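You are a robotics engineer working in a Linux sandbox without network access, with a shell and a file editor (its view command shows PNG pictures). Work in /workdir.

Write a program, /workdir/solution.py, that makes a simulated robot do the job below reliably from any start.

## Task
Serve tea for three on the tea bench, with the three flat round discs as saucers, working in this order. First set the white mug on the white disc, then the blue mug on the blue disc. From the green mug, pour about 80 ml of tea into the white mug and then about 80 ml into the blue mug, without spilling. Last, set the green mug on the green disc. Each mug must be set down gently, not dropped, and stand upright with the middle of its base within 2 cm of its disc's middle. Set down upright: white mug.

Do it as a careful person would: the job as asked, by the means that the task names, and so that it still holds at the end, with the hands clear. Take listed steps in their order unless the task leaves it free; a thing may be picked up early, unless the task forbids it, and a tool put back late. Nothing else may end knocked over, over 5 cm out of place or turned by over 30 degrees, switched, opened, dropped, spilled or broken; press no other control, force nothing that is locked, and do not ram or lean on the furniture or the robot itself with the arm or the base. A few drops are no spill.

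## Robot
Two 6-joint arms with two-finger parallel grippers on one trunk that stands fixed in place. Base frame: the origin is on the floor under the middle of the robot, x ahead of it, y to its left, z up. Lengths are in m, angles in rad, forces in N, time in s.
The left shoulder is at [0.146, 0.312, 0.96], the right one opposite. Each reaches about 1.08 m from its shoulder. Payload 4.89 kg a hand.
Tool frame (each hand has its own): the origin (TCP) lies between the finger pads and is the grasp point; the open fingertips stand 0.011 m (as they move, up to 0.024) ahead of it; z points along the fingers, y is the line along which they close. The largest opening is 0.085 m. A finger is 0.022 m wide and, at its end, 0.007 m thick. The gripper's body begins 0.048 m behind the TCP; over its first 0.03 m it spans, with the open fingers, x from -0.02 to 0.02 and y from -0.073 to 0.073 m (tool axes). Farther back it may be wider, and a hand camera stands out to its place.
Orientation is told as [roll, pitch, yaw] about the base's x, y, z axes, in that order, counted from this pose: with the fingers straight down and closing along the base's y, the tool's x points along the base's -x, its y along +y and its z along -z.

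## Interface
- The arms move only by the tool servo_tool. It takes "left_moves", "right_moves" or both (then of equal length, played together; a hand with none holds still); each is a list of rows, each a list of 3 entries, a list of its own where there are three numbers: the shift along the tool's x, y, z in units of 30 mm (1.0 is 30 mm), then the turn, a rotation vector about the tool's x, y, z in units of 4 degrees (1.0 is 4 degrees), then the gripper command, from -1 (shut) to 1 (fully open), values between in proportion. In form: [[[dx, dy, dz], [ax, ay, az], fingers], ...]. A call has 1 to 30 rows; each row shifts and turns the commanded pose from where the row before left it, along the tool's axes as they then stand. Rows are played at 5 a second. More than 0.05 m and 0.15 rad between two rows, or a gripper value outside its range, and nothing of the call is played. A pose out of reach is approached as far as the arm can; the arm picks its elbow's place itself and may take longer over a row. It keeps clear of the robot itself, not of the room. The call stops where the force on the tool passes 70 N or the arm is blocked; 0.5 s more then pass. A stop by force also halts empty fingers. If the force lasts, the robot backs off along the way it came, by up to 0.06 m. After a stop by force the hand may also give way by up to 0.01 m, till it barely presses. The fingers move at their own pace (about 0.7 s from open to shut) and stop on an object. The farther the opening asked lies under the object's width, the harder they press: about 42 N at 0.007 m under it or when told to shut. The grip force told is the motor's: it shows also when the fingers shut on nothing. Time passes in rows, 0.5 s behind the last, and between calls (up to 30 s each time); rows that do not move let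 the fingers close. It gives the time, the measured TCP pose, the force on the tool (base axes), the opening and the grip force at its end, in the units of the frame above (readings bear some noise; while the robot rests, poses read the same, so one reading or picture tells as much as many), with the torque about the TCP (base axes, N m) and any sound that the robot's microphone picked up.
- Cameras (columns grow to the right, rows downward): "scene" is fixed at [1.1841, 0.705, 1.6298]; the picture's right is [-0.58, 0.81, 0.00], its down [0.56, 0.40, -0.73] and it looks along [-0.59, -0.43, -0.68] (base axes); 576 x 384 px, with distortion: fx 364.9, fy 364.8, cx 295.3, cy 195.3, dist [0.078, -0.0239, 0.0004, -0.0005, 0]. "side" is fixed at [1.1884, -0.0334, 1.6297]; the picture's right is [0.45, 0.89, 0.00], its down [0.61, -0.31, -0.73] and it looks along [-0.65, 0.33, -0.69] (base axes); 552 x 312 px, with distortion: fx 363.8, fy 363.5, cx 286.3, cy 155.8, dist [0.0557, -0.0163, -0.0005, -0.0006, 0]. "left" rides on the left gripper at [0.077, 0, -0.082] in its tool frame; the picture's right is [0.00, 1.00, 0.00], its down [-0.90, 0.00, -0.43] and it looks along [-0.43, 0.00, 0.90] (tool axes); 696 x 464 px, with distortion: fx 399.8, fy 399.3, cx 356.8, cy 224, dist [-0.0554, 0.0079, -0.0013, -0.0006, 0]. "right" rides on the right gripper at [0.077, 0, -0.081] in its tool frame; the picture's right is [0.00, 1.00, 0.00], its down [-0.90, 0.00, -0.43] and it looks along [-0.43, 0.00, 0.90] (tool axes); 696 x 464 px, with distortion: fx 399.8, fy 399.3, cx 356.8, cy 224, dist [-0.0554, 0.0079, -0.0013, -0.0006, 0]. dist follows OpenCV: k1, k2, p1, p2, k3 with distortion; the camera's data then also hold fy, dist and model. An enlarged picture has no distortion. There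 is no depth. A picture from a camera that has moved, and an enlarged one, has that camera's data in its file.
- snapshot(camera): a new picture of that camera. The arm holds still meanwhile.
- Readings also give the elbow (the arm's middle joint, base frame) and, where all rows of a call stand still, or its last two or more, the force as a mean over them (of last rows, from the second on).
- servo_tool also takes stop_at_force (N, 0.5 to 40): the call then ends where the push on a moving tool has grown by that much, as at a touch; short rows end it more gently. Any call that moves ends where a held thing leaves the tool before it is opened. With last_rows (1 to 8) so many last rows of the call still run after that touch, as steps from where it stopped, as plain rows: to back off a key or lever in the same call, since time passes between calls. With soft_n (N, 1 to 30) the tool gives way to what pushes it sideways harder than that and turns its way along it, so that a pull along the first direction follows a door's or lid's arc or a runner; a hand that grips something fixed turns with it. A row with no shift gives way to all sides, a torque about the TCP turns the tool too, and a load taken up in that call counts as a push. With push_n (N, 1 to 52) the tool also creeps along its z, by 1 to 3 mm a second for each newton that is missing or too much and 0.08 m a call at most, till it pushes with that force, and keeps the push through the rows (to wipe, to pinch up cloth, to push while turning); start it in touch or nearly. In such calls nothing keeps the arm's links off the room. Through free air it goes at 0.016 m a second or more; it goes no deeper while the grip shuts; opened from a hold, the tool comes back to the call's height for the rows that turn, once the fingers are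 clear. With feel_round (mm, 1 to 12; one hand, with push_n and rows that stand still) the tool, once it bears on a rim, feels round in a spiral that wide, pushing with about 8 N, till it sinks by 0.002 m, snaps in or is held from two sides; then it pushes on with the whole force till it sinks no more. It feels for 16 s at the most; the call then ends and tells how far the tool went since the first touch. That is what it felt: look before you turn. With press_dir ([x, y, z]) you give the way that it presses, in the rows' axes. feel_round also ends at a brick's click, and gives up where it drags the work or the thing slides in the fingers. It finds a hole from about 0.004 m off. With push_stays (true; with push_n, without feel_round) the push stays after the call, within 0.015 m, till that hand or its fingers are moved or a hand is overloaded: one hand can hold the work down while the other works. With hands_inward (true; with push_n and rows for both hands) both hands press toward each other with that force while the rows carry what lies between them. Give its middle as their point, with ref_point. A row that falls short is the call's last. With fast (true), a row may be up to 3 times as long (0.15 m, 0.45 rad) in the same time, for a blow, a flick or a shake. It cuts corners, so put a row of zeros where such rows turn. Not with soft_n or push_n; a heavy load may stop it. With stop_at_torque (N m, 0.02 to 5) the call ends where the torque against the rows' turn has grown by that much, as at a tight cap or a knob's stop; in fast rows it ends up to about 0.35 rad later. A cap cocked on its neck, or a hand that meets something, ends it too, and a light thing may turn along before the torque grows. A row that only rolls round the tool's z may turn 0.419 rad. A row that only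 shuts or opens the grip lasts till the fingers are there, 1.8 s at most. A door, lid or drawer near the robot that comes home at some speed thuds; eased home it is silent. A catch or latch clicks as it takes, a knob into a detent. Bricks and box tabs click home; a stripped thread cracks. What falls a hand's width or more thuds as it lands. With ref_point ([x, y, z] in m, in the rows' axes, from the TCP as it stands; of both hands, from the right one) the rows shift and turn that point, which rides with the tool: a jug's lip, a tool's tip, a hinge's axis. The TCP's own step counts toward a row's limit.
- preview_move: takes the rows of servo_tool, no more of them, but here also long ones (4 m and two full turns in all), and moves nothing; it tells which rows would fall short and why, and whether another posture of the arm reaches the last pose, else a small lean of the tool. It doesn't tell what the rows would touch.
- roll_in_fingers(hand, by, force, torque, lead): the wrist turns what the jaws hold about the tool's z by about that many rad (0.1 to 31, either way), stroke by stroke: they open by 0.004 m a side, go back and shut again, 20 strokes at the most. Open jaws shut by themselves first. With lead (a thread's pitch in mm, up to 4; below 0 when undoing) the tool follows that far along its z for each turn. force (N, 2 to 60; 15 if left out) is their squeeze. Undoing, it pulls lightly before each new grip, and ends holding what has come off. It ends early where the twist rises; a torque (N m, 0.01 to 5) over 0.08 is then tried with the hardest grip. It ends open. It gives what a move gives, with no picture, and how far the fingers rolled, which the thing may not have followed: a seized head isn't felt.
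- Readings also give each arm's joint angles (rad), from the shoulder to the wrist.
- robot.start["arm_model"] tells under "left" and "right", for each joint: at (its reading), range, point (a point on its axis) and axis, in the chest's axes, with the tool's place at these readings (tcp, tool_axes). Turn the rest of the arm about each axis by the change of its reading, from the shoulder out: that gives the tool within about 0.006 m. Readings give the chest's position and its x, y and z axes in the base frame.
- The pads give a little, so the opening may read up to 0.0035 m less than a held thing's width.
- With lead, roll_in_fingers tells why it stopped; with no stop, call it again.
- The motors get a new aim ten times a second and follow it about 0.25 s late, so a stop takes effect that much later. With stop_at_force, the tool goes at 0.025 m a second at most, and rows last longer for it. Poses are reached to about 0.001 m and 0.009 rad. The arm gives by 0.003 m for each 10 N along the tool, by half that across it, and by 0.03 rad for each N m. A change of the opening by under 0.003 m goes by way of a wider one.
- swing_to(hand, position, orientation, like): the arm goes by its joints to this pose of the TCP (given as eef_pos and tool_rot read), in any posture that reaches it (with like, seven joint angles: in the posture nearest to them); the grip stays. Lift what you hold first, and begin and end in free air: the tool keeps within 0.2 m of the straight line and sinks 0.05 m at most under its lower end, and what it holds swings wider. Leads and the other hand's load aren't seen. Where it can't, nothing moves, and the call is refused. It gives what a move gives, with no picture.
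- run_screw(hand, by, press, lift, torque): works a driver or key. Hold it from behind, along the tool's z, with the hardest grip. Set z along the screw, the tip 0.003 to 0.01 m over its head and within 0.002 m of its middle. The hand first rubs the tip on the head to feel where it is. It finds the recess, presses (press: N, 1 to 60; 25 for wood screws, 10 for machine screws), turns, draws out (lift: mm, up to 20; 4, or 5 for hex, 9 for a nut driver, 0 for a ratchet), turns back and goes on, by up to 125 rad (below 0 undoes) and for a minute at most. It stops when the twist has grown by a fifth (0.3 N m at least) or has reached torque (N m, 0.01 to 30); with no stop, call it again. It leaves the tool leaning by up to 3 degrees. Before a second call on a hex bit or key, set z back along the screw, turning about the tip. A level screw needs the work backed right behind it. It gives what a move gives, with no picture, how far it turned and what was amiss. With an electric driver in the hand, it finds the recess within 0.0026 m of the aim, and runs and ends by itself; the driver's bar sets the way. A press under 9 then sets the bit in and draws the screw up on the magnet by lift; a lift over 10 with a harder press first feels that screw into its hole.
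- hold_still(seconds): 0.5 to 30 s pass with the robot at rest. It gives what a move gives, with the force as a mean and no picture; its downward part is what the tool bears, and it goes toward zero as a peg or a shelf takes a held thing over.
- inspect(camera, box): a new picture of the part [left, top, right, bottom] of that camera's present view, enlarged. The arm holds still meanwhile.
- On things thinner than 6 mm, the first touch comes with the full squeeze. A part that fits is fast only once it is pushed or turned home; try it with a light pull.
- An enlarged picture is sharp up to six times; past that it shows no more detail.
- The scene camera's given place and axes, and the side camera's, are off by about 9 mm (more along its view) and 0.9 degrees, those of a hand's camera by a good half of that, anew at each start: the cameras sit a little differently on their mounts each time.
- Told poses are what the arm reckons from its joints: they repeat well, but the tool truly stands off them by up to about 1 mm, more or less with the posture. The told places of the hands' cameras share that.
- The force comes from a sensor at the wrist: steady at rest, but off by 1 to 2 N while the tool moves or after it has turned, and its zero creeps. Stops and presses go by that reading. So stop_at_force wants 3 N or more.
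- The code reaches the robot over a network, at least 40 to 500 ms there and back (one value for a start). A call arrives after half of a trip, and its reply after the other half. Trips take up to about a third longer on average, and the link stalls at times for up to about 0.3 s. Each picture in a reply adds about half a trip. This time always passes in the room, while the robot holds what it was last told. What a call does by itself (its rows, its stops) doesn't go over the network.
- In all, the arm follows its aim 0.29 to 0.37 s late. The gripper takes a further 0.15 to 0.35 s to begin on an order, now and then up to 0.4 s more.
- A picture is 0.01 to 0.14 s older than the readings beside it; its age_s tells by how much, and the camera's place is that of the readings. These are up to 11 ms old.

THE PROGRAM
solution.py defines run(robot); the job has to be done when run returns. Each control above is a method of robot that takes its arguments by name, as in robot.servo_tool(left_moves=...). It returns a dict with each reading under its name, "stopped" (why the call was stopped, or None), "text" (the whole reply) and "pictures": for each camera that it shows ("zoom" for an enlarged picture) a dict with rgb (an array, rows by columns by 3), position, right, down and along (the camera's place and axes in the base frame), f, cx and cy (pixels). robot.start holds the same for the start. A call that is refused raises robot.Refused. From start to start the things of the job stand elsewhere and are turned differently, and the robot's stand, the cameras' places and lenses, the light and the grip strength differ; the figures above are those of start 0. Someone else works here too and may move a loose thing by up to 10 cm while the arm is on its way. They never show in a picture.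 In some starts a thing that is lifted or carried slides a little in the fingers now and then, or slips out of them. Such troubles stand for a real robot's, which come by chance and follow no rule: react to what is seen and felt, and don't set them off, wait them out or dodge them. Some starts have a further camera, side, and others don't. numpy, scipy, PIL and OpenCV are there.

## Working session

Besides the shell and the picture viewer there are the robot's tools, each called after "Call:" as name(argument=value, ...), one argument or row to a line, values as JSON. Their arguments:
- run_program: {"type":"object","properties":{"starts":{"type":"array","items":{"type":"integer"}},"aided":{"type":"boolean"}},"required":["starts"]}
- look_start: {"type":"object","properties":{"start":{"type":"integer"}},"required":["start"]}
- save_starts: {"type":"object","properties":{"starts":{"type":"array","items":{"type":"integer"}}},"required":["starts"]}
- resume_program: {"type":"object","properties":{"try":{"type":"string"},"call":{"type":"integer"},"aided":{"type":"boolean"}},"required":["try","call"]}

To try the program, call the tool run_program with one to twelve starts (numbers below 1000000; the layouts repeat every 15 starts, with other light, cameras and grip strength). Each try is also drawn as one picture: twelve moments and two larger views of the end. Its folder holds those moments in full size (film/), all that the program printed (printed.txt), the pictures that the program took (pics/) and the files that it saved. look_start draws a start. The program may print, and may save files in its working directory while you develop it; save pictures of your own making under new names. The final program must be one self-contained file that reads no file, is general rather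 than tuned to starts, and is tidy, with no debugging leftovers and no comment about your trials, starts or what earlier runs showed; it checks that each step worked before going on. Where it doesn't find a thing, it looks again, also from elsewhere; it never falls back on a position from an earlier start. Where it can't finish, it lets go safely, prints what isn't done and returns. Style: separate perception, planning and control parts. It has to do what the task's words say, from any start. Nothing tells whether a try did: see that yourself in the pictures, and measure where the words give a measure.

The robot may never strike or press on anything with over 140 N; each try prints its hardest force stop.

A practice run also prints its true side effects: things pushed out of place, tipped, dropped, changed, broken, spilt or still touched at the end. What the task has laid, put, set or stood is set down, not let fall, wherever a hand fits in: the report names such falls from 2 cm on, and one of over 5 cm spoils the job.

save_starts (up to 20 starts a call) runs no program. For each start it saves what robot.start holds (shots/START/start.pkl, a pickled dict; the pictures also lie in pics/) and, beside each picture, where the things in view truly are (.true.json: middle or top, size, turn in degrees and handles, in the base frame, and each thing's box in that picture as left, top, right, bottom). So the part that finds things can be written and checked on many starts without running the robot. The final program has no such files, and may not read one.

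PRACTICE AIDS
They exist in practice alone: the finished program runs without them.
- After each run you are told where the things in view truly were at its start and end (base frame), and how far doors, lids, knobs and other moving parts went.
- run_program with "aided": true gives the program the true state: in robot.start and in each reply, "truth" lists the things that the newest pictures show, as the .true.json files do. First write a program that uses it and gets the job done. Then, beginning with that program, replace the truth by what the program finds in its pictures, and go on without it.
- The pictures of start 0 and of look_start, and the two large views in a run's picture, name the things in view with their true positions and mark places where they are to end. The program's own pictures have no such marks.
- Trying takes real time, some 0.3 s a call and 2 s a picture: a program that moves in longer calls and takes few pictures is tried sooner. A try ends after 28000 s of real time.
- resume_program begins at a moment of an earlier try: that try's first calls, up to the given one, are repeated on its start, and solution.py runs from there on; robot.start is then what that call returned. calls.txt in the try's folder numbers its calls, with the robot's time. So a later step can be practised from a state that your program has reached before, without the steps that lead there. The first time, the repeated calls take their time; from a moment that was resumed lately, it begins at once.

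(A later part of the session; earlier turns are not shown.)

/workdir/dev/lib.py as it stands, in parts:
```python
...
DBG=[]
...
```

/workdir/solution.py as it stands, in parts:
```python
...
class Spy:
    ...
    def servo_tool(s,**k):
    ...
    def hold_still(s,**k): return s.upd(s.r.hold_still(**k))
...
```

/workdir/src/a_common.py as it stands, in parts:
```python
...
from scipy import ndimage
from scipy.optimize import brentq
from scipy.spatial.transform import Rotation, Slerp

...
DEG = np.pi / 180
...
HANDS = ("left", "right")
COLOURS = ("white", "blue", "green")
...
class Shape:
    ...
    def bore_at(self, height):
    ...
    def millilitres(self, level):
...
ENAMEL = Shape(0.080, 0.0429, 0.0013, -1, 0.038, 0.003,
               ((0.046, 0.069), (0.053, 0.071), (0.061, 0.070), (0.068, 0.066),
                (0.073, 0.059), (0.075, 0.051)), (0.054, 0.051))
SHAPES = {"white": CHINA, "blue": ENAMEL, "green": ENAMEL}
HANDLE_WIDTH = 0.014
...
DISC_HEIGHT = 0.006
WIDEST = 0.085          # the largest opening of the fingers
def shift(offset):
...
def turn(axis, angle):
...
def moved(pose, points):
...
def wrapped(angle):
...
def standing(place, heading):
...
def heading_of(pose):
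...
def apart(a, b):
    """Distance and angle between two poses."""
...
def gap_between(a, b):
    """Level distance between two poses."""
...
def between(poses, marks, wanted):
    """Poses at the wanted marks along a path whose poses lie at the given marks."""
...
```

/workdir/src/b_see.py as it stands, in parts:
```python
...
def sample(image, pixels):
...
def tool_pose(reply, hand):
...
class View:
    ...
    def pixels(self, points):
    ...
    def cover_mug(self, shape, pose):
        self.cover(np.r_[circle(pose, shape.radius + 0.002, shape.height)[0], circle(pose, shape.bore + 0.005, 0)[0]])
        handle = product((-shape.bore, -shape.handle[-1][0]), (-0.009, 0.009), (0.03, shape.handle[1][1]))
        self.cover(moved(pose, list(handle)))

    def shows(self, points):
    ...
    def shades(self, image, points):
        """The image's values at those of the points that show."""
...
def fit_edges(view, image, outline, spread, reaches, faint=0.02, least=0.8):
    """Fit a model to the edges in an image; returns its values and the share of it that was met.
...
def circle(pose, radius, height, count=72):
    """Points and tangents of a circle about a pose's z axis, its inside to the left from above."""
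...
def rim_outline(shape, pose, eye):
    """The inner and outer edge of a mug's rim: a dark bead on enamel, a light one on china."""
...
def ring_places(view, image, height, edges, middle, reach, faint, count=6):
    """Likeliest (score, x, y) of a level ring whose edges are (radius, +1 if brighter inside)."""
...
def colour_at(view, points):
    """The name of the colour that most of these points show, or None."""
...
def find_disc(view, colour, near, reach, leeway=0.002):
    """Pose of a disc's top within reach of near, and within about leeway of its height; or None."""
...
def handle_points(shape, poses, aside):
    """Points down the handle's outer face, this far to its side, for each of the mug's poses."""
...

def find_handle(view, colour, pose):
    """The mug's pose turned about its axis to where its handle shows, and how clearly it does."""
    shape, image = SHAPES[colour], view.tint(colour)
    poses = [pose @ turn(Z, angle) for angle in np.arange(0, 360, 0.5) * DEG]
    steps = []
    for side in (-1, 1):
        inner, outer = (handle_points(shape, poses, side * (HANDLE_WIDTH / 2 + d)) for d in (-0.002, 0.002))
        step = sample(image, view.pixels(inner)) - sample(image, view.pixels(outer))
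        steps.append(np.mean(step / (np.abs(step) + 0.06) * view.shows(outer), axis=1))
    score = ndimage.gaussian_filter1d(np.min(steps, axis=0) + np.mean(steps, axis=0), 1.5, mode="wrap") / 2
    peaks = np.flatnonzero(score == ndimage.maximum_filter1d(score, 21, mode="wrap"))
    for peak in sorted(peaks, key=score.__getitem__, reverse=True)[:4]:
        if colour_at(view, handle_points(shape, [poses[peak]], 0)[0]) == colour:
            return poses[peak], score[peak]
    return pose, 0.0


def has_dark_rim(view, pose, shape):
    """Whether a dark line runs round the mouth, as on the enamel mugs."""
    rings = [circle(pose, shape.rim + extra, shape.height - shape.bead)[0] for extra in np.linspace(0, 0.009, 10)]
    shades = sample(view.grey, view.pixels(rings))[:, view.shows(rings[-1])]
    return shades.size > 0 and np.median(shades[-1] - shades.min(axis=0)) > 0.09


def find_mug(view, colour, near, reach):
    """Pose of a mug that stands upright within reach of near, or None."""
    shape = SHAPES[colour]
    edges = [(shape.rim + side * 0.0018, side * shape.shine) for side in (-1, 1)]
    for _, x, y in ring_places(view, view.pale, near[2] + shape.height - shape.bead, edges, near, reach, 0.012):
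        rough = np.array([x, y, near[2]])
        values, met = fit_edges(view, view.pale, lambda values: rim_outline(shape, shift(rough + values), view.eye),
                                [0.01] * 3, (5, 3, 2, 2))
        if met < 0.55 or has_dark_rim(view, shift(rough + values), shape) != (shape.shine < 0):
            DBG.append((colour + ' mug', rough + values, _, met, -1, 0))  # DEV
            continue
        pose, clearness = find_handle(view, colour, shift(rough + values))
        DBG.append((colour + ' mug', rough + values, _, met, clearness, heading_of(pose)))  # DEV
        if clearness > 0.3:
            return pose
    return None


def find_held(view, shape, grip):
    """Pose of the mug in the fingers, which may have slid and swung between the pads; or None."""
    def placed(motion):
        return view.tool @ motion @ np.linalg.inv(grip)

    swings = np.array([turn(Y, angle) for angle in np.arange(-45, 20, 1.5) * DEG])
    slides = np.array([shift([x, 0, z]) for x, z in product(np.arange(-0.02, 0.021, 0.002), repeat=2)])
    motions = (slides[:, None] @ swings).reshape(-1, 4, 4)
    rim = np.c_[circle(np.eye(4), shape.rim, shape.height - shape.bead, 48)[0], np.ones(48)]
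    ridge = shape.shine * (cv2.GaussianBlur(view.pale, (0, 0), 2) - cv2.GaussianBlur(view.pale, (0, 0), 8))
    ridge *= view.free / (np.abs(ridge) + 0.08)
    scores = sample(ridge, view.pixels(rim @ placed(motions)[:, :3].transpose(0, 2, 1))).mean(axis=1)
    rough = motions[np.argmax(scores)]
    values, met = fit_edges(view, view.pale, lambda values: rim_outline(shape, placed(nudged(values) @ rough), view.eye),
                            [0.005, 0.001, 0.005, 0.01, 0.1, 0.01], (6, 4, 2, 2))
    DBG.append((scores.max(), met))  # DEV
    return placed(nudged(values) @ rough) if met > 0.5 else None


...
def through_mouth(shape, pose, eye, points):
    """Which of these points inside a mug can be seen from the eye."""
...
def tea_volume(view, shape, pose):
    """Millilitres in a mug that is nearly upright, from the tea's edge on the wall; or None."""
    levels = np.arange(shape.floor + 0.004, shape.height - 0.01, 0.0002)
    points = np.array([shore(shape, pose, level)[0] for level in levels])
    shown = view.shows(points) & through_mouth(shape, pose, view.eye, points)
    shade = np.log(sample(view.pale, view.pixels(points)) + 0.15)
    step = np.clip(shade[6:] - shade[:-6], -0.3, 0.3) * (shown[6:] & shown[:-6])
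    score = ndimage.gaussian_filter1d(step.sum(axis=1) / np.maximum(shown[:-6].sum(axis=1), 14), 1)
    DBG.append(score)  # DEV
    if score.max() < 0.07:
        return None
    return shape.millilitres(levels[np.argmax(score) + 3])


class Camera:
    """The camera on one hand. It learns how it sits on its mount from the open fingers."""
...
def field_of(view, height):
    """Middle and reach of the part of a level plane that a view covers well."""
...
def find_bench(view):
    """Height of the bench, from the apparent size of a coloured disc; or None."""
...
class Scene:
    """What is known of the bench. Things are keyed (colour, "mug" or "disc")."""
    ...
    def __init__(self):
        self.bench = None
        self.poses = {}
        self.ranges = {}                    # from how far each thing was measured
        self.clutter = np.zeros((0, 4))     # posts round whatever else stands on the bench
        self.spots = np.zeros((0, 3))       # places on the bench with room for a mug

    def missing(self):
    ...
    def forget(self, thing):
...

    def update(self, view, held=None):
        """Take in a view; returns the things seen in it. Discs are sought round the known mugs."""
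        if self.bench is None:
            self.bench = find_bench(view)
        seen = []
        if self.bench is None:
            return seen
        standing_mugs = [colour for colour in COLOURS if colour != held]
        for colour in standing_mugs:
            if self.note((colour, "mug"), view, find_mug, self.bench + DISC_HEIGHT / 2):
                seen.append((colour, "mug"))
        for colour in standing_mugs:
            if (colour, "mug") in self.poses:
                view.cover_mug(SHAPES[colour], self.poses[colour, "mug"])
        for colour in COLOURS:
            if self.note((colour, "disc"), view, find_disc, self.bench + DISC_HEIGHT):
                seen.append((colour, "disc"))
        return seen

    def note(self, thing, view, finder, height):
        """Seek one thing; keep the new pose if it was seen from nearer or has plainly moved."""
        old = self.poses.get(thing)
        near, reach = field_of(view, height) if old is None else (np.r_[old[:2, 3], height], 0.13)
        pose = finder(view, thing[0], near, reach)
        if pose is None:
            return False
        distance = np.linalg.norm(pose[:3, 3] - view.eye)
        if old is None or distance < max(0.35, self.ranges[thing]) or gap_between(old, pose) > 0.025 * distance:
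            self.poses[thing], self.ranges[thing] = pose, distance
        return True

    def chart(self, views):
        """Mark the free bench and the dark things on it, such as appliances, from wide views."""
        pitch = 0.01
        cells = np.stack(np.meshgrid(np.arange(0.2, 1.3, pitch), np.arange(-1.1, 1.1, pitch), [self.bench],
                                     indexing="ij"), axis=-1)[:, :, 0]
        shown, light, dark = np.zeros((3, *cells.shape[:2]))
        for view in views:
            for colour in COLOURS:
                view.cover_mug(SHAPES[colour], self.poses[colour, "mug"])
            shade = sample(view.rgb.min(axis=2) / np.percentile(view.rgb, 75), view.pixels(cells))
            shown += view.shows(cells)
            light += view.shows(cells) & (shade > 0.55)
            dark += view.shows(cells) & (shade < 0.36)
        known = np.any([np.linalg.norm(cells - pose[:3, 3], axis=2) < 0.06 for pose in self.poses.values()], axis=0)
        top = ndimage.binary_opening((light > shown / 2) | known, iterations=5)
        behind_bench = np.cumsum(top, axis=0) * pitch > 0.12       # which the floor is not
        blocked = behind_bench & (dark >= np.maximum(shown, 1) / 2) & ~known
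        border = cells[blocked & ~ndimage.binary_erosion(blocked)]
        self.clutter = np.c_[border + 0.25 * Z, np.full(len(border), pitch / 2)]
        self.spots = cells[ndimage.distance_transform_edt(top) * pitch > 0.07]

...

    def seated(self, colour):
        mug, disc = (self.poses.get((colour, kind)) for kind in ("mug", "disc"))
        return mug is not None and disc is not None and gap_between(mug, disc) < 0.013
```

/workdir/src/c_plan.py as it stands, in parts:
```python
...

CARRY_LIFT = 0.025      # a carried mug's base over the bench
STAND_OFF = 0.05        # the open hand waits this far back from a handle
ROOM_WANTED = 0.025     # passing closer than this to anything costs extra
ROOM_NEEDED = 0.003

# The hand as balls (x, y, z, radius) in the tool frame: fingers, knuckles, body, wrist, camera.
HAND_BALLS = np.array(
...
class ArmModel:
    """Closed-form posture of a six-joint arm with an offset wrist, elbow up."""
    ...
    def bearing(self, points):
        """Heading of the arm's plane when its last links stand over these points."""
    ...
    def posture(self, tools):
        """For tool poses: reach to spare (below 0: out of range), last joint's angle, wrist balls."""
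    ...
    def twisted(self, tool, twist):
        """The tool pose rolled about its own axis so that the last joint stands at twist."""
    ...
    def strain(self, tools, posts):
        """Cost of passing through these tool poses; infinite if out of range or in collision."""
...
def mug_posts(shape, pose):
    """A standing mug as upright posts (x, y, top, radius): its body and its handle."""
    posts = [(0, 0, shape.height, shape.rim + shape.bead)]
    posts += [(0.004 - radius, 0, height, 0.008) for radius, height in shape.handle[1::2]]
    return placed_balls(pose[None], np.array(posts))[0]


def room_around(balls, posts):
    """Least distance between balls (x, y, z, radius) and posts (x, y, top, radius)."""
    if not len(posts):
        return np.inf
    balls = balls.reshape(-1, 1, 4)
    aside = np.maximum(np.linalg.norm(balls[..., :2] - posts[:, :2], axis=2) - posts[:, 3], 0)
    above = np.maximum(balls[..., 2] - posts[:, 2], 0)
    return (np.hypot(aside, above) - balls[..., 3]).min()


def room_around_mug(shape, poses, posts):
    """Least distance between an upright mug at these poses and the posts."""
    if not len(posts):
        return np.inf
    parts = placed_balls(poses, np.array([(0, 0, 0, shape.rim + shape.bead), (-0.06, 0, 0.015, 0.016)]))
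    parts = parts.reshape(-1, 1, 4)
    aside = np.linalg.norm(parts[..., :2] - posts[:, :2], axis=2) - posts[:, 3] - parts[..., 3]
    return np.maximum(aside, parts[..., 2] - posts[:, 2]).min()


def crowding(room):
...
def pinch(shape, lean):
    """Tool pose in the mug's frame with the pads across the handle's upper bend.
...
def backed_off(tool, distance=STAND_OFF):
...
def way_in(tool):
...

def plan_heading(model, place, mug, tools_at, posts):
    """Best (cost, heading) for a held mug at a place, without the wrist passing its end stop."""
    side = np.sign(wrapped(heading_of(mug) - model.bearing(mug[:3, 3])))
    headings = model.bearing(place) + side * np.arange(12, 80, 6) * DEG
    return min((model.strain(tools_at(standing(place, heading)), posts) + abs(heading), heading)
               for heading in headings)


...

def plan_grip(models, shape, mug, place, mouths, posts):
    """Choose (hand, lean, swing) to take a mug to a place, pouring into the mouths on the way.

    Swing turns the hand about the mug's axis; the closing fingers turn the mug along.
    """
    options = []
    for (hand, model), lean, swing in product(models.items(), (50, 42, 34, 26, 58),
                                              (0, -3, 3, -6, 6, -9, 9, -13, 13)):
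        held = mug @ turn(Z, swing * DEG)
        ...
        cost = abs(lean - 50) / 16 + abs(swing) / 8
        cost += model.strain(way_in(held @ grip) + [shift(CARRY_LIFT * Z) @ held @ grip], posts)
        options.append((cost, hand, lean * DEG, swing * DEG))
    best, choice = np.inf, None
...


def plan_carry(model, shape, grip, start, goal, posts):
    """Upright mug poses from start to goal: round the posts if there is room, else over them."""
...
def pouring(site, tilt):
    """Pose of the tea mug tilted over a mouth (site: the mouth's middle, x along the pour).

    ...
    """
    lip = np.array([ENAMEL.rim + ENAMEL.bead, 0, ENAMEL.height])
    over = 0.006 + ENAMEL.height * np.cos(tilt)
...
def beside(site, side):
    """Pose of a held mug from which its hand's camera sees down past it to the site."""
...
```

View /workdir/dev/m.png

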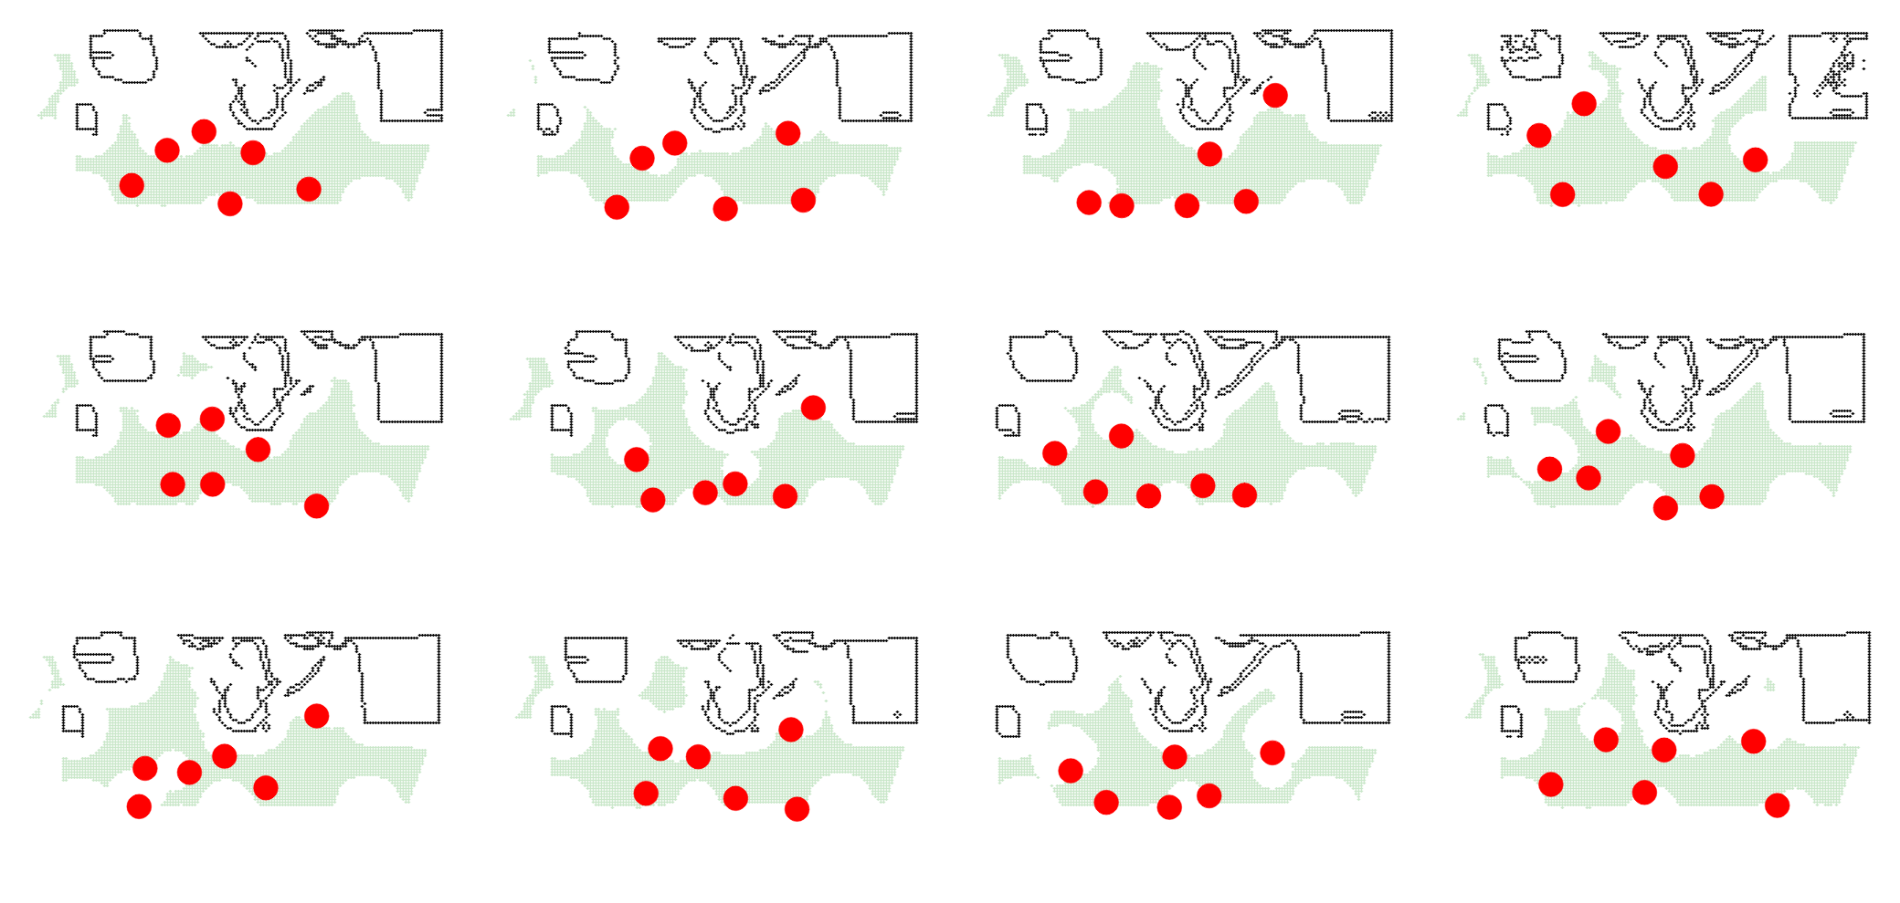

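```bash
cd /workdir && python - <<'EOF'
s=open('src/b_see.py').read()
a=s.index("def find_handle"); b=s.index("def has_dark_rim")
s=s[:a]+'''def find_handle(view, colour, pose):
    """The mug's pose turned about its axis to where a handle of its colour shows, or None."""
    shape = SHAPES[colour]
    images = [view.pale] if colour == "white" else [view.vivid, -view.grey]
    poses = [pose @ turn(Z, angle) for angle in np.arange(0, 360, 0.5) * DEG]
    steps = []
    for side in (-1, 1):
        inner, outer = (handle_points(shape, poses, side * (HANDLE_WIDTH / 2 + d)) for d in (-0.002, 0.002))
        step = np.max([sample(image, view.pixels(inner)) - sample(image, view.pixels(outer)) for image in images], 0)
        steps.append(np.mean(step / (np.abs(step) + 0.06) * view.shows(outer), axis=1))
    score = ndimage.gaussian_filter1d(np.min(steps, axis=0) + np.mean(steps, axis=0), 1.5, mode="wrap") / 2
    peaks = np.flatnonzero((score == ndimage.maximum_filter1d(score, 21, mode="wrap")) & (score > 0.4))
    for peak in sorted(peaks, key=score.__getitem__, reverse=True):
        if colour_at(view, handle_points(shape, [poses[peak]], 0)[0]) == colour:
            DBG.append((colour + ' handle', pose[:3, 3], score[peak], peak / 2))  # DEV
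            return poses[peak]
    return None


'''+s[b:]
a=s.index("def find_mug"); b=s.index("def find_held")
s=s[:a]+'''def find_mug(view, colour, near, reach, known=None):
    """Pose of a mug that stands upright within reach of near, or None.

    Its handle may be hidden if its rim is still where it was known to be.
    """
    shape = SHAPES[colour]
    edges = [(shape.rim + side * 0.0018, side * shape.shine) for side in (-1, 1)]
    for _, x, y in ring_places(view, view.pale, near[2] + shape.height - shape.bead, edges, near, reach, 0.012):
        rough = np.array([x, y, near[2]])
        values, met = fit_edges(view, view.pale, lambda values: rim_outline(shape, shift(rough + values), view.eye),
                                [0.01, 0.01, 0.004], (5, 3, 2, 2))
        place = shift(rough + values)
        DBG.append((colour + ' mug', rough + values, _, met))  # DEV
        if met < 0.55 or has_dark_rim(view, place, shape) != (shape.shine < 0):
            continue
        pose = find_handle(view, colour, place)
        if pose is not None:
            return pose
        if known is not None and gap_between(place, known) < 0.015:
            return place @ turn(Z, heading_of(known))
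    return None


'''+s[b:]
s=s.replace('''    if score.max() < 0.07:
        return None
    return shape.millilitres(levels[np.argmax(score) + 3])
''','''    level = levels[np.argmax(score) + 3]
    surface = circle(pose, shape.bore - 0.008, level)[0]
    surface = surface[through_mouth(shape, pose, view.eye, surface)]
    brown = np.sum(view.shades(view.vivid, surface) < -0.15 * view.shades(view.grey, surface))
    return shape.millilitres(level) if score.max() > 0.07 and brown > max(3, len(surface) / 4) else None
''')
a=s.index("    def update(self"); b=s.index("    def chart(")
s=s[:a]+'''    def update(self, view, held=None):
        """Take in a view; returns the things seen in it. Discs are sought round the known mugs."""
        if self.bench is None:
            self.bench = find_bench(view)
        seen = set()
        if self.bench is None:
            return seen
        for thing in self.THINGS:
            colour, kind = thing
            if thing == (held, "mug"):
                continue
            old = self.poses.get(thing)
            height = self.bench + (DISC_HEIGHT if kind == "disc" else DISC_HEIGHT / 2)
            area = field_of(view, height) if old is None else (np.r_[old[:2, 3], height], 0.13)
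            pose = find_disc(view, colour, *area) if kind == "disc" else find_mug(view, colour, *area, old)
            if pose is not None:
                seen.add(thing)
                self.note(thing, pose, np.linalg.norm(pose[:3, 3] - view.eye))
            if kind == "mug" and thing in self.poses:
                self.tea[colour] = None if pose is None else tea_volume(view, SHAPES[colour], pose)
                view.cover_mug(SHAPES[colour], self.poses[thing] if pose is None else pose)
        return seen

    def note(self, thing, pose, distance):
        """Keep a new pose unless an older one, seen from nearer, agrees with it."""
        old = self.poses.get(thing)
        if old is None or distance < max(0.35, self.ranges[thing]) or gap_between(old, pose) > 0.025 * distance:
            self.poses[thing], self.ranges[thing] = pose, distance

    def refine_bench(self, colour):
        """Take the bench's height from a mug seen from close by."""
        mug = self.poses[colour, "mug"]
        if all(gap_between(mug, self.poses[other, "disc"]) > 0.09 for other in COLOURS):
            self.bench = mug[2, 3]

    def saucer(self, colour):
        return np.r_[self.poses[colour, "disc"][:2, 3], self.bench + DISC_HEIGHT]

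    def mouth(self, colour):
        return moved(self.poses[colour, "mug"], SHAPES[colour].height * Z)

'''+s[b:]
s=s.replace('''        self.clutter = np.zeros((0, 4))''','''        self.tea = {}                       # millilitres in each standing mug in the last view
        self.clutter = np.zeros((0, 4))''',1)
s=s.replace('''    def seated(self''','''    def free_spots(self):
        """Places on the bench itself, off the discs."""
        discs = np.array([self.saucer(colour) for colour in COLOURS])
        spots = self.spots[np.linalg.norm(self.spots[:, None] - discs[:, :2], axis=2).min(axis=1) > 0.1]
        return np.c_[spots, np.full(len(spots), self.bench)]

    def seated(self''')
s=s.replace("self.spots = cells[ndimage.distance_transform_edt(top) * pitch > 0.07]","self.spots = cells[ndimage.distance_transform_edt(top) * pitch > 0.07, :2]").replace("self.spots = np.zeros((0, 3))","self.spots = np.zeros((0, 2))")
open('src/b_see.py','w').write(s)

s=open('src/c_plan.py').read()
s=s.replace("CARRY_LIFT = 0.025 ","CARRY_LIFT = 0.019 ").replace("shape.rim + shape.bead","shape.radius")
s=s.replace('''def room_around(balls, posts):
    """Least distance between balls (x, y, z, radius) and posts (x, y, top, radius)."""
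    if not len(posts):
        return np.inf
    balls = balls.reshape(-1, 1, 4)
''','''def posts_near(balls, posts):
    low, high = balls[..., :2].min(axis=(0, 1)), balls[..., :2].max(axis=(0, 1))
    return posts[np.all((posts[:, :2] > low - 0.13) & (posts[:, :2] < high + 0.13), axis=1)]


def room_around(balls, posts):
    """Least distance between balls (x, y, z, radius) and posts (x, y, top, radius)."""
    balls = balls.reshape(-1, 1, 4)
    posts = posts_near(balls, posts)
''').replace("balls[..., 3]).min()","balls[..., 3]).min(initial=np.inf)")
s=s.replace('''    if not len(posts):
        return np.inf
    parts = placed''','''    parts = placed''').replace('''    parts = parts.reshape(-1, 1, 4)
''','''    parts = parts.reshape(-1, 1, 4)
    posts = posts_near(parts, posts)
''').replace("posts[:, 2]).min()","posts[:, 2]).min(initial=np.inf)")
a=s.index("def plan_heading"); b=s.index("def plan_grip")
s=s[:a]+'''def overlook(tool):
    """Where the open hand first stops to look at a mug that it is to take with this tool pose."""
    return shift(0.08 * Z) @ backed_off(tool)


def headings_at(model, place, mug):
    """Headings that a held mug can take at a place without the wrist passing its end stop."""
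    side = np.sign(wrapped(heading_of(mug) - model.bearing(mug[:3, 3])))
    return model.bearing(place) + side * np.arange(12, 80, 6) * DEG


def plan_set_down(model, mug, grip, place, posts):
    """Best (cost, heading) to stand a held mug on a place."""
    return min((model.strain(way_in(standing(place, heading) @ grip), posts) + abs(heading), heading)
               for heading in headings_at(model, place, mug))


def plan_spot(model, shape, mug, grip, spots, posts):
    """The nearest of the spots with room to stand a held mug on, or None."""
    for spot in spots[np.argsort(np.linalg.norm(spots - mug[:3, 3], axis=1))]:
        if room_around_mug(shape, standing(spot, heading_of(mug))[None], posts) > ROOM_WANTED \\
                and plan_set_down(model, mug, grip, spot, posts)[0] < 2:
            return spot
    return None


def plan_pour(model, mug, grip, mouth, posts):
    """Best (cost, heading, side) to pour into a mouth and to look into it from beside."""
    options = []
    for heading, side in product(headings_at(model, mouth, mug), (-1, 1)):
        site = standing(mouth, heading)
        poses = np.array([beside(site, side)] + [pouring(site, tilt * DEG) for tilt in (0, 25, 45, 68)])
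        cost = model.strain(poses @ grip, posts) + crowding(room_around_mug(ENAMEL, poses[:1], posts) + 0.005)
        options.append((cost + abs(heading) + 2 * gap_between(poses[0], mug), heading, side))
    return min(options)


'''+s[b:]
s=s.replace("[shift(CARRY_LIFT * Z) @ held @ grip], posts)","[overlook(held @ grip), shift(CARRY_LIFT * Z) @ held @ grip], posts)")
s=s.replace("lip = np.array([ENAMEL.rim + ENAMEL.bead, 0, ENAMEL.height])","lip = np.array([ENAMEL.radius, 0, ENAMEL.height])")
s+='''

def tea_kept(tilt):
    """Millilitres that stay in the tea mug after a pour that reaches this tilt."""
    heights, step = np.linspace(ENAMEL.floor, ENAMEL.height, 150, endpoint=False, retstep=True)
    radii = ENAMEL.bore_at(heights)
    surface = ENAMEL.height + POUR_HEAD / np.cos(tilt)
    wet = np.arccos(np.clip((ENAMEL.rim - (surface - heights - step / 2) / np.tan(tilt)) / radii, -1, 1))
    return 1e6 * step * np.sum(radii ** 2 * (wet - np.sin(wet) * np.cos(wet)))


def tilt_keeping(millilitres):
    tilts = np.arange(80, 2, -0.5) * DEG
    return np.interp(millilitres, [tea_kept(tilt) for tilt in tilts], tilts)


def plan_tilts(held, wanted):
    """The tilt at which the tea is just short of the lip, and the tilts of a pour, row by row.

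    The pour starts and ends briskly, since a trickle clings to the mug's wall.
    """
    brink, most = max(0.0, tilt_keeping(held) - 14 * DEG), tilt_keeping(held - wanted)
    rising = np.arange(most, brink, -2.4 * DEG)[::-1]
    falling = most * (1 + np.cos(np.linspace(0.5, np.pi, 10)[1:])) / (1 + np.cos(0.5))
    return brink, np.r_[rising, [most] * 4, falling]
'''
s=s.replace("ROOM_NEEDED = 0.003\n","ROOM_NEEDED = 0.003\nPOUR_HEAD = 0.0042      # how high the tea still stands over the lip when a pour is cut off\n")
open('src/c_plan.py','w').write(s)
s=open('src/a_common.py').read()
s=s.replace("from scipy.optimize import brentq\n","")
open('src/a_common.py','w').write(s)
EOF
cat > src/d_control.py <<'EOF'


# ---------------------------------------------------------------------------
# Control
# ---------------------------------------------------------------------------

ROW_SECONDS = 0.2
MAX_ROWS = 30
BRISK = (0.22, 0.68)     # top speeds in m/s and rad/s
STEADY = (0.11, 0.35)
GENTLE = (0.04, 0.15)


class Trouble(Exception):
    """A step did not work."""


class Arm:
    """Moves one hand. Every call starts from the measured pose, so errors don't add up."""

    def __init__(self, robot, hand):
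        self.robot, self.hand = robot, hand
        self.model = ArmModel(robot.start, hand)
        self.reply = robot.start
        self.opening = WIDEST

    @property
    def pose(self):
        return tool_pose(self.reply, self.hand)

    @property
    def gap(self):
        return self.reply[self.hand + "_finger_gap"]

    @property
    def holding(self):
        return self.opening == 0 and self.gap > 0.003

    def play(self, poses, **options):
        """One row to each pose; returns why the call was stopped, or None."""
        rows = []
        for before, after in zip([self.pose, *poses], poses):
            step = np.linalg.inv(before) @ after
            spin = Rotation.from_matrix(step[:3, :3]).as_rotvec() / (4 * DEG)
            rows.append([np.round(step[:3, 3] / 0.03, 6).tolist(), np.round(spin, 6).tolist(),
                         2 * self.opening / WIDEST - 1])
        for part in np.array_split(np.arange(len(rows)), np.arange(len(rows) - MAX_ROWS, 0, -MAX_ROWS)[::-1]):
            try:
                self.reply = self.robot.servo_tool(**{self.hand + "_moves": [rows[k] for k in part]}, **options)
            except self.robot.Refused as refusal:
                return str(refusal)
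            if self.reply["stopped"]:
                return self.reply["stopped"]
        distance, angle = apart(poses[-1], self.pose)
        return "it fell short" if distance > 0.02 or angle > 4 * DEG else None

    def go(self, poses):
        stopped = self.play(poses)
        if stopped:
            raise Trouble(f"the {self.hand} arm stopped: {stopped}")

    def follow(self, poses, speed=BRISK):
        """Move through the poses, easing in and out."""
        path = [self.pose, *poses]
        seconds = [max(np.divide(apart(a, b), speed)) + 1e-6 for a, b in zip(path, path[1:])]
        marks = np.r_[0, np.cumsum(seconds)]
        calls = int(marks[-1] / ROW_SECONDS / (MAX_ROWS - 3)) + 1
        rows = int(np.ceil(marks[-1] / ROW_SECONDS / calls)) + 2
        pace = np.minimum(3, np.minimum(np.arange(rows) + 1, rows - np.arange(rows)))
        for call in range(calls):
            self.go(between(path, marks, (call + np.cumsum(pace) / pace.sum()) * marks[-1] / calls))

    def feel_to(self, pose, step, force):
        """Creep to a pose, ending at a touch; returns the distance that was left."""
        rows = min(MAX_ROWS, int(apart(self.pose, pose)[0] / step) + 1)
        self.play(between([self.pose, pose], [0, 1], np.arange(1, rows + 1) / rows), stop_at_force=force)
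        return apart(self.pose, pose)[0]

    def travel(self, goal, height):
        """Take the empty hand to a pose by way of a clear height, unwinding the wrist if need be."""
        first, last = (shift(max(0.0, height - pose[2, 3]) * Z) @ pose for pose in (self.pose, goal))
        twist, wanted = self.model.posture([first, last])[1]
        unwind = abs(wanted - twist) > 1.5
        if self.pose[2, 3] < height - 0.002 and (unwind or self.opening < WIDEST):
            self.follow([first])
        self.opening = WIDEST
        if unwind:
            rows = int(abs(wanted - twist) / 0.35) + 1
            self.go([self.pose @ turn(Z, (wanted - twist) * (row + 1) / rows) for row in range(rows)])
            first, twist = self.pose, wanted
        shares = np.linspace(0, 1, 9)
        across = [self.model.twisted(pose, twist + share * (wanted - twist))
                  for pose, share in zip(between([first, last], [0, 1], shares), shares)]
        self.follow(across + [goal])

    def open_to(self, opening):
        self.opening = opening
        self.play([self.pose])

    def rest(self, seconds):
        self.reply = self.robot.hold_still(seconds=seconds)
EOF
cat > src/e_job.py <<'EOF'


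# ---------------------------------------------------------------------------
# The job
# ---------------------------------------------------------------------------

SERVING = 80.0          # millilitres
SHORT_SERVING = 68.0    # less than this is topped up
AJAR = 0.047            # opening of the fingers round a handle
HEADROOM = 0.33         # empty hands travel this high over the bench
MAX_STEPS = 40

# Where the cameras look from, as (hand, x, y, height over the shoulder): wide views, then
# close ones that the bench fills, in which pale things are not overexposed.
VANTAGES = ([("left" if y > 0.2 else "right", 0.55, y, 0.37) for y in (0.56, 0.0, 0.3, 0.14, -0.2, 0.75)]
            + [("left" if y > 0.2 else "right", 0.6, y, 0.2) for y in (0.0, 0.14, -0.14, 0.28, -0.28, 0.42, 0.56, 0.7)])
PARKING = {"left": (0.5, 0.62, 0.26), "right": (0.5, -0.5, 0.26)}


class NotFound(Exception):
    """Something was not seen from anywhere."""


@dataclass
class Load:
    """A mug in a hand."""
    colour: str
    arm: Arm
    pinch: np.ndarray       # the tool's pose in the mug's frame as it was meant to be
    grip: np.ndarray        # and as it was last seen
    tea: float = None

    @property
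    def shape(self):
        return SHAPES[self.colour]

    @property
    def pose(self):
        return self.arm.pose @ np.linalg.inv(self.grip)

    @property
    def secure(self):
        distance, angle = apart(self.pinch, self.grip)
        return distance < 0.008 and angle < 14 * DEG


class Job:
    def __init__(self, robot):
        self.arms = {hand: Arm(robot, hand) for hand in HANDS}
        self.cameras = {hand: Camera(robot, hand) for hand in HANDS}
        self.shoulder = self.arms["left"].model.base[2]
        self.scene = Scene()
        self.load = None
        self.served = {"white": 0.0, "blue": 0.0}

    # Order of work

    def undone(self):
        """The steps that are still to do, in their order, as (words, action, colour)."""
        def placing(colour):
            done = self.scene.seated(colour) and not self.holds(colour)
            return [] if done else [(f"set the {colour} mug on its disc", self.place, colour)]

        pours = [(f"pour into the {colour} mug", self.serve, colour)
                 for colour, amount in self.served.items() if amount < SHORT_SERVING]
        return placing("white") + placing("blue") + pours + placing("green")

    def work(self):
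        """Do the first open step again and again, until a last look finds nothing amiss."""
        troubled = False
        for _ in range(MAX_STEPS):
            try:
                if troubled:
                    self.free_hand()
                    troubled = False
                if self.scene.missing():
                    self.search(self.scene.missing())
                for _, action, colour in self.undone()[:1]:
                    action(colour)
                if not self.undone():
                    self.search([(colour, "mug") for colour in COLOURS])
                    if not self.undone():
                        return
            except Trouble as trouble:
                print(f"Trying again, as {trouble}.")
                troubled = True

    def finish(self):
        for step in (self.free_hand, self.let_down, self.raise_hands):
            try:
                step()
            except Trouble as trouble:
                print(f"While letting go, {trouble}.")
        for words, _, _ in self.undone():
            print(f"Not done: {words}.")
        for colour, amount in self.served.items():
            print(f"The {colour} mug holds about {amount:.0f} ml.")

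    # Looking

    @property
    def clear_height(self):
        return self.shoulder + 0.2 if self.scene.bench is None else self.scene.bench + HEADROOM

    def look(self, arm):
        """Take a picture with this arm's camera; returns the view and the things seen in it."""
        view, load = self.cameras[arm.hand].view(arm.gap), self.load
        if load:
            pose = find_held(view, load.shape, load.grip) if arm.holding else None
            if pose is None:
                raise Trouble(f"the {load.colour} mug is not seen in the hand")
            load.grip, load.tea = np.linalg.inv(pose) @ view.tool, tea_volume(view, load.shape, pose)
            view.cover_mug(load.shape, pose)
        return view, self.scene.update(view, load and load.colour)

    def search(self, things):
        """Look from one place after another until all these things have been seen."""
        things, views = set(things), []
        for hand, x, y, height in VANTAGES:
            arm = self.arms[hand]
            self.make_way(arm, y, 0.4)
            arm.travel(plan_view(arm.model, (x, y, self.shoulder + height), self.cameras[hand].told), self.clear_height)
            view, seen = self.look(arm)
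            views.append(view)
            things -= seen
            charted = len(self.scene.spots) > 0
            if not things and (charted or len(views) > 1):
                if not charted:
                    self.scene.chart(views)
                return
        for thing in things:
            self.scene.forget(thing)
        raise NotFound(", ".join("the " + " ".join(thing) for thing in sorted(things)))

    def confirm(self, arm, colour, leeway):
        """Look at a mug; it must be seen, and within leeway of where it was thought to be."""
        thing = (colour, "mug")
        before = self.scene.poses[thing]
        if thing not in self.look(arm)[1]:
            self.scene.forget(thing)
            raise Trouble(f"the {colour} mug is not seen where it was")
        distance, angle = apart(before, self.scene.poses[thing])
        return distance < leeway and angle < 10 * DEG

    def make_way(self, arm, y, margin):
        """Park the other hand unless it is raised and this far to its own side of y."""
        other = self.arms["left" if arm.hand == "right" else "right"]
        x, parked_y, height = PARKING[other.hand]
        place = other.pose[:3, 3]
        in_the_way = (place[1] - y) * np.sign(parked_y) < margin and abs(place[1] - parked_y) > 0.1
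        if in_the_way or place[2] < self.clear_height - 0.02:
            goal = plan_view(other.model, (x, parked_y, self.shoulder + height), np.eye(4))
            other.travel(goal, self.clear_height)

    def raise_hands(self):
        for arm in self.arms.values():
            if arm.pose[2, 3] < self.clear_height - 0.02 and not arm.holding:
                arm.follow([shift((self.clear_height - arm.pose[2, 3]) * Z) @ arm.pose])

    # Handling mugs

    def holds(self, colour):
        return self.load is not None and self.load.colour == colour

    def take(self, colour):
        """Pinch a mug's handle and lift it, looking at it twice on the way."""
        if self.holds(colour):
            return
        self.free_hand()
        scene, thing = self.scene, (colour, "mug")
        mouths = [scene.mouth(other) for other, amount in self.served.items()
                  if colour == "green" and amount < SHORT_SERVING]
        choice = plan_grip({hand: arm.model for hand, arm in self.arms.items()}, SHAPES[colour],
                           scene.poses[thing], scene.saucer(colour), mouths, scene.posts(colour))
        if choice is None:
            scene.forget(thing)
            raise Trouble(f"no hand can get at the {colour} mug's handle")
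        hand, lean, swing = choice
        arm, grip = self.arms[hand], pinch(SHAPES[colour], lean)
        steps = len(self.undone())

        def tool():
            return scene.poses[thing] @ turn(Z, swing) @ grip

        self.make_way(arm, 0.0, 0.45)
        arm.travel(overlook(tool()), self.clear_height)
        if not self.confirm(arm, colour, 0.025) or len(self.undone()) != steps:
            raise Trouble("things stand otherwise than it seemed")
        arm.opening = AJAR
        arm.follow([backed_off(tool())], STEADY)
        if not self.confirm(arm, colour, 0.008):
            raise Trouble(f"the {colour} mug has moved")
        scene.refine_bench(colour)
        if arm.feel_to(tool(), 0.005, 6) > 0.004:
            arm.follow([backed_off(tool())], STEADY)
            raise Trouble(f"the fingers met something before the {colour} mug's handle")
        arm.open_to(0)
        self.load = Load(colour, arm, grip, grip)
        if abs(arm.gap - HANDLE_WIDTH) > 0.005:
            self.release()
            raise Trouble(f"the fingers missed the {colour} mug's handle")
        arm.follow([shift(CARRY_LIFT * Z) @ tool()], GENTLE)
        self.look(arm)

    def carry(self, goal):
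        load = self.load
        start = standing(load.pose[:3, 3], heading_of(load.pose))
        start[2, 3] = max(start[2, 3], self.scene.bench + CARRY_LIFT)
        route = plan_carry(load.arm.model, load.shape, load.grip, start, goal, self.scene.posts(load.colour))
        if route is None:
            raise Trouble(f"there is no free way for the {load.colour} mug")
        load.arm.follow(route @ load.grip, STEADY)

    def bring_over(self, place):
        """Carry the load to just above a place and look again; returns the pose it hovers at."""
        load = self.load
        cost, heading = plan_set_down(load.arm.model, load.pose, load.grip, place, self.scene.posts(load.colour))
        if np.isinf(cost):
            raise Trouble(f"there is no room to set the {load.colour} mug down")
        hover = standing(np.r_[place[:2], self.scene.bench + CARRY_LIFT], heading)
        self.carry(hover)
        self.look(load.arm)
        return hover

    def set_down(self, hover, height):
        """Right the load, lower it until it is felt to stand at about this height, and let go."""
        load = self.load
        load.arm.follow([hover @ load.grip], GENTLE)
        below = shift((self.scene.bench - 0.005 - hover[2, 3]) * Z) @ hover
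        for _ in range(3):
            load.arm.feel_to(below @ load.grip, 0.0025, 4)
            if load.pose[2, 3] < height + 0.003 or not load.arm.holding:
                break
        self.release()

    def release(self):
        load, self.load = self.load, None
        thing = (load.colour, "mug")
        self.scene.poses[thing] = standing(load.pose[:3, 3], heading_of(load.pose))
        load.arm.open_to(AJAR)
        load.arm.follow([backed_off(load.arm.pose)], STEADY)
        self.confirm(load.arm, load.colour, np.inf)

    def free_hand(self):
        """Stand a held mug on the nearest free spot; just draw back from one that has slipped."""
        load = self.load
        if load and load.arm.holding:
            spot = plan_spot(load.arm.model, load.shape, load.pose, load.grip,
                             self.scene.free_spots(), self.scene.posts(load.colour))
            try:
                if spot is not None:
                    self.set_down(self.bring_over(spot), spot[2])
            finally:
                self.let_down()
        elif load:
            self.release()

    def let_down(self):
        """The last resort: stand a held mug on whatever is under it."""
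        if self.load and self.load.arm.holding:
            self.set_down(standing(self.load.pose[:3, 3], heading_of(self.load.pose)), self.scene.bench + DISC_HEIGHT)

    def place(self, colour):
        self.take(colour)
        saucer = self.scene.saucer(colour)
        hover = self.bring_over(saucer)
        if np.linalg.norm(self.scene.saucer(colour) - saucer) < 0.006:
            self.set_down(hover, saucer[2])

    # Pouring

    def serve(self, colour):
        """Pour what a mug lacks, judging by the levels in both mugs before and after."""
        self.take("green")
        load, scene = self.load, self.scene
        cost, heading, side = plan_pour(load.arm.model, load.pose, load.grip, scene.mouth(colour), scene.posts("green"))
        if np.isinf(cost):
            raise Trouble(f"there is no room to pour into the {colour} mug")
        self.check_hold()
        self.carry(beside(standing(scene.mouth(colour), heading), side))
        if not self.confirm(load.arm, colour, 0.015) or not scene.seated(colour):
            return
        self.check_hold()
        self.served[colour] = scene.tea[colour] or self.served[colour]
        if self.served[colour] >= SHORT_SERVING:
            return
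        held, wanted = load.tea, SERVING - self.served[colour]
        if held is None:
            raise Trouble("no tea is seen in the green mug")
        site = standing(scene.mouth(colour), heading)
        self.pour(site, held, wanted)
        self.served[colour] = SERVING
        load.arm.follow([beside(site, side) @ load.grip], STEADY)
        load.arm.rest(1.0)
        self.confirm(load.arm, colour, np.inf)
        poured = wanted if load.tea is None else held - load.tea
        self.served[colour] = scene.tea[colour] or SERVING - wanted + poured

    def pour(self, site, held, wanted):
        load = self.load
        brink, tilts = plan_tilts(held, wanted)
        load.arm.follow([pouring(site, tilt) @ load.grip for tilt in np.linspace(0, brink, 6)], STEADY)
        try:
            self.look(load.arm)
            self.check_hold()
            load.arm.go([pouring(site, tilt) @ load.grip for tilt in tilts])
        except Trouble:
            if load.arm.holding:
                load.arm.follow([shift(0.02 * Z) @ pouring(site, 0) @ load.grip], STEADY)
            raise

    def check_hold(self):
        if not self.load.secure:
            raise Trouble(f"the {self.load.colour} mug has slid in the fingers")


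def run(robot):
    job = Job(robot)
    try:
        job.work()
    except NotFound as things:
        print(f"Not found from any side: {things}.")
    finally:
        job.finish()
EOF
cat > dev/build.sh <<'EOF'
#!/bin/bash
cd /workdir; cat src/*.py | grep -v '# DEV$' > solution.py
for f in "$@"; do cat dev/$f >> solution.py; done
python -c "import ast;ast.parse(open('solution.py').read())"; wc -l solution.py
EOF
chmod +x dev/build.sh; dev/build.sh; cd dev; python - <<'EOF'
from lib import *
print(ENAMEL.millilitres(.0502),ENAMEL.millilitres(.035),tea_kept(49.4*DEG))
for h,w in((220,80),(140,80),(150,15)):
    b,t=plan_tilts(h,w); print(b/DEG,len(t),t/DEG)
print(ArmModel(start(0),'left').base)
EOF
python -W ignore t7.py | grep -v after; cat base.py | head -60
```

```text
1255 solution.py
221.68070827450563 148.81856346946302 159.92341245708317
25.9531686329307 25 [26.08 28.48 30.88 33.28 35.68 38.08 40.48 42.88 45.28 47.68 50.08 52.48 52.48 52.48 52.48 52.48 47.56 40.95 33.24 25.07 17.15 10.15  4.68  1.2   0.  ]
38.481594058059855 26 [39.01 41.41 43.81 46.21 48.61 51.01 53.41 55.81 58.21 60.61 63.01 65.41 67.81 67.81 67.81 67.81 67.81 61.44 52.91 42.95 32.39 22.16 13.12  6.05  1.54  0.  ]
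36.91408967378897 20 [38.89 41.29 43.69 46.09 48.49 50.89 53.29 53.29 53.29 53.29 53.29 48.28 41.58 33.75 25.45 17.41 10.31  4.75  1.21  0.  ]
[0.06 0.42 0.96]
1 bench 0.7938 missing [] 1.8s
2 bench 0.8003 missing [] 1.6s
3 bench 0.7979 missing [] 1.6s
4 bench 0.8019 missing [] 1.7s
5 bench 0.8032 missing [] 1.8s
6 bench 0.8009 missing [] 1.7s
7 bench 0.8030 missing [('white', 'mug')] 1.8s
8 bench 0.7992 missing [] 1.8s
9 bench 0.7993 missing [] 1.9s
10 bench 0.8018 missing [] 2.0s
11 bench 0.7967 missing [] 1.8s
12 bench 0.8011 missing [] 1.8s
import numpy as np, cv2, pickle, time
from scipy.spatial.transform import Rotation as Rot
R0=np.diag([-1.,1.,-1.])
def rot(axis,a):
    return Rot.from_rotvec(np.asarray(axis,float)*a).as_matrix()
X,Y,Z=np.eye(3)
def pose(r,h):
    return np.array(r[h+'_eef_pos'],float), Rot.from_euler('xyz',r[h+'_tool_rot']).as_matrix()@R0
def rpy(R): return Rot.from_matrix(R@R0.T).as_euler('xyz')
def toolR(heading,lean,top=True):
    R=rot(Z,heading)@rot(Y,-lean)@R0
    return R@rot(Z,np.pi) if top else R
class Kin:
    def __init__(s,start,h):
        m=start['arm_model'][h]; s.idx=[0,1,3,4,5,6]
        c=np.array(start['chest position']); A=np.array(start['chest axes']).T
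        s.at=np.array(m['at'])[s.idx]; s.rng=np.array(m['range'])[s.idx]
        s.pt=np.array(m['point'])[s.idx]@A.T+c; s.ax=np.array(m['axis'])[s.idx]@A.T
        s.ax/=np.linalg.norm(s.ax,axis=1)[:,None]
        s.tcp=A@np.array(m['tcp'])+c; s.R=A@np.array(m['tool_axes']).T
    def fk(s,q):
        R=np.eye(3); t=np.zeros(3); P=[];A=[]
        for i in range(6):
            P.append(R@s.pt[i]+t); A.append(R@s.ax[i])
            Ri=rot(s.ax[i],q[i]-s.at[i]); t=t+R@(s.pt[i]-Ri@s.pt[i]); R=R@Ri
        return R@s.tcp+t,R@s.R,np.array(P),np.array(A)
    def ik(s,p,R,q):
        q=np.array(q,float)
        for _ in range(100):
            pp,RR,P,A=s.fk(q)
            e=np.r_[p-pp,0.3*Rot.from_matrix(R@RR.T).as_rotvec()]
            if np.linalg.norm(e)<1e-4: return q,True
            J=np.r_[np.cross(A,pp-P).T,0.3*A.T]
            d=J.T@np.linalg.solve(J@J.T+1e-4*np.eye(6),e)
            q+=d*min(1,0.3/np.abs(d).max())
        return q,False
class Bot:
    def __init__(s,robot):
        s.r=robot; s.last=robot.start; s.grip={'left':1.,'right':1.}
    def pose(s,h): return pose(s.last,h)
    def rows(s,h,way,step=0.04,ang=0.12):
        p,R=s.pose(h); out=[]
        for p1,R1 in way:
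            p1=np.array(p1,float)
            w=Rot.from_matrix(R.T@R1).as_rotvec()
            n=max(1,int(np.ceil(max(np.linalg.norm(p1-p)/step,np.linalg.norm(w)/ang))))
            d=(p1-p)/n
            for k in range(n):
                out.append([(R.T@d/0.03).tolist(),(np.degrees(w/n)/4).tolist(),s.grip[h]])
                R=R@Rot.from_rotvec(w/n).as_matrix()
            p=p1
        return out
    def play(s,h,rows,**kw):
        for i in range(0,len(rows),30):
            s.last=s.r.servo_tool(**{h+'_moves':rows[i:i+30]},**kw)
            if s.last['stopped']:
                print('STOP',s.last['stopped']); break
        return s.last
    def go(s,h,way,step=0.04,ang=0.12,**kw):
        s.play(h,s.rows(h,way,step,ang),**kw)
```

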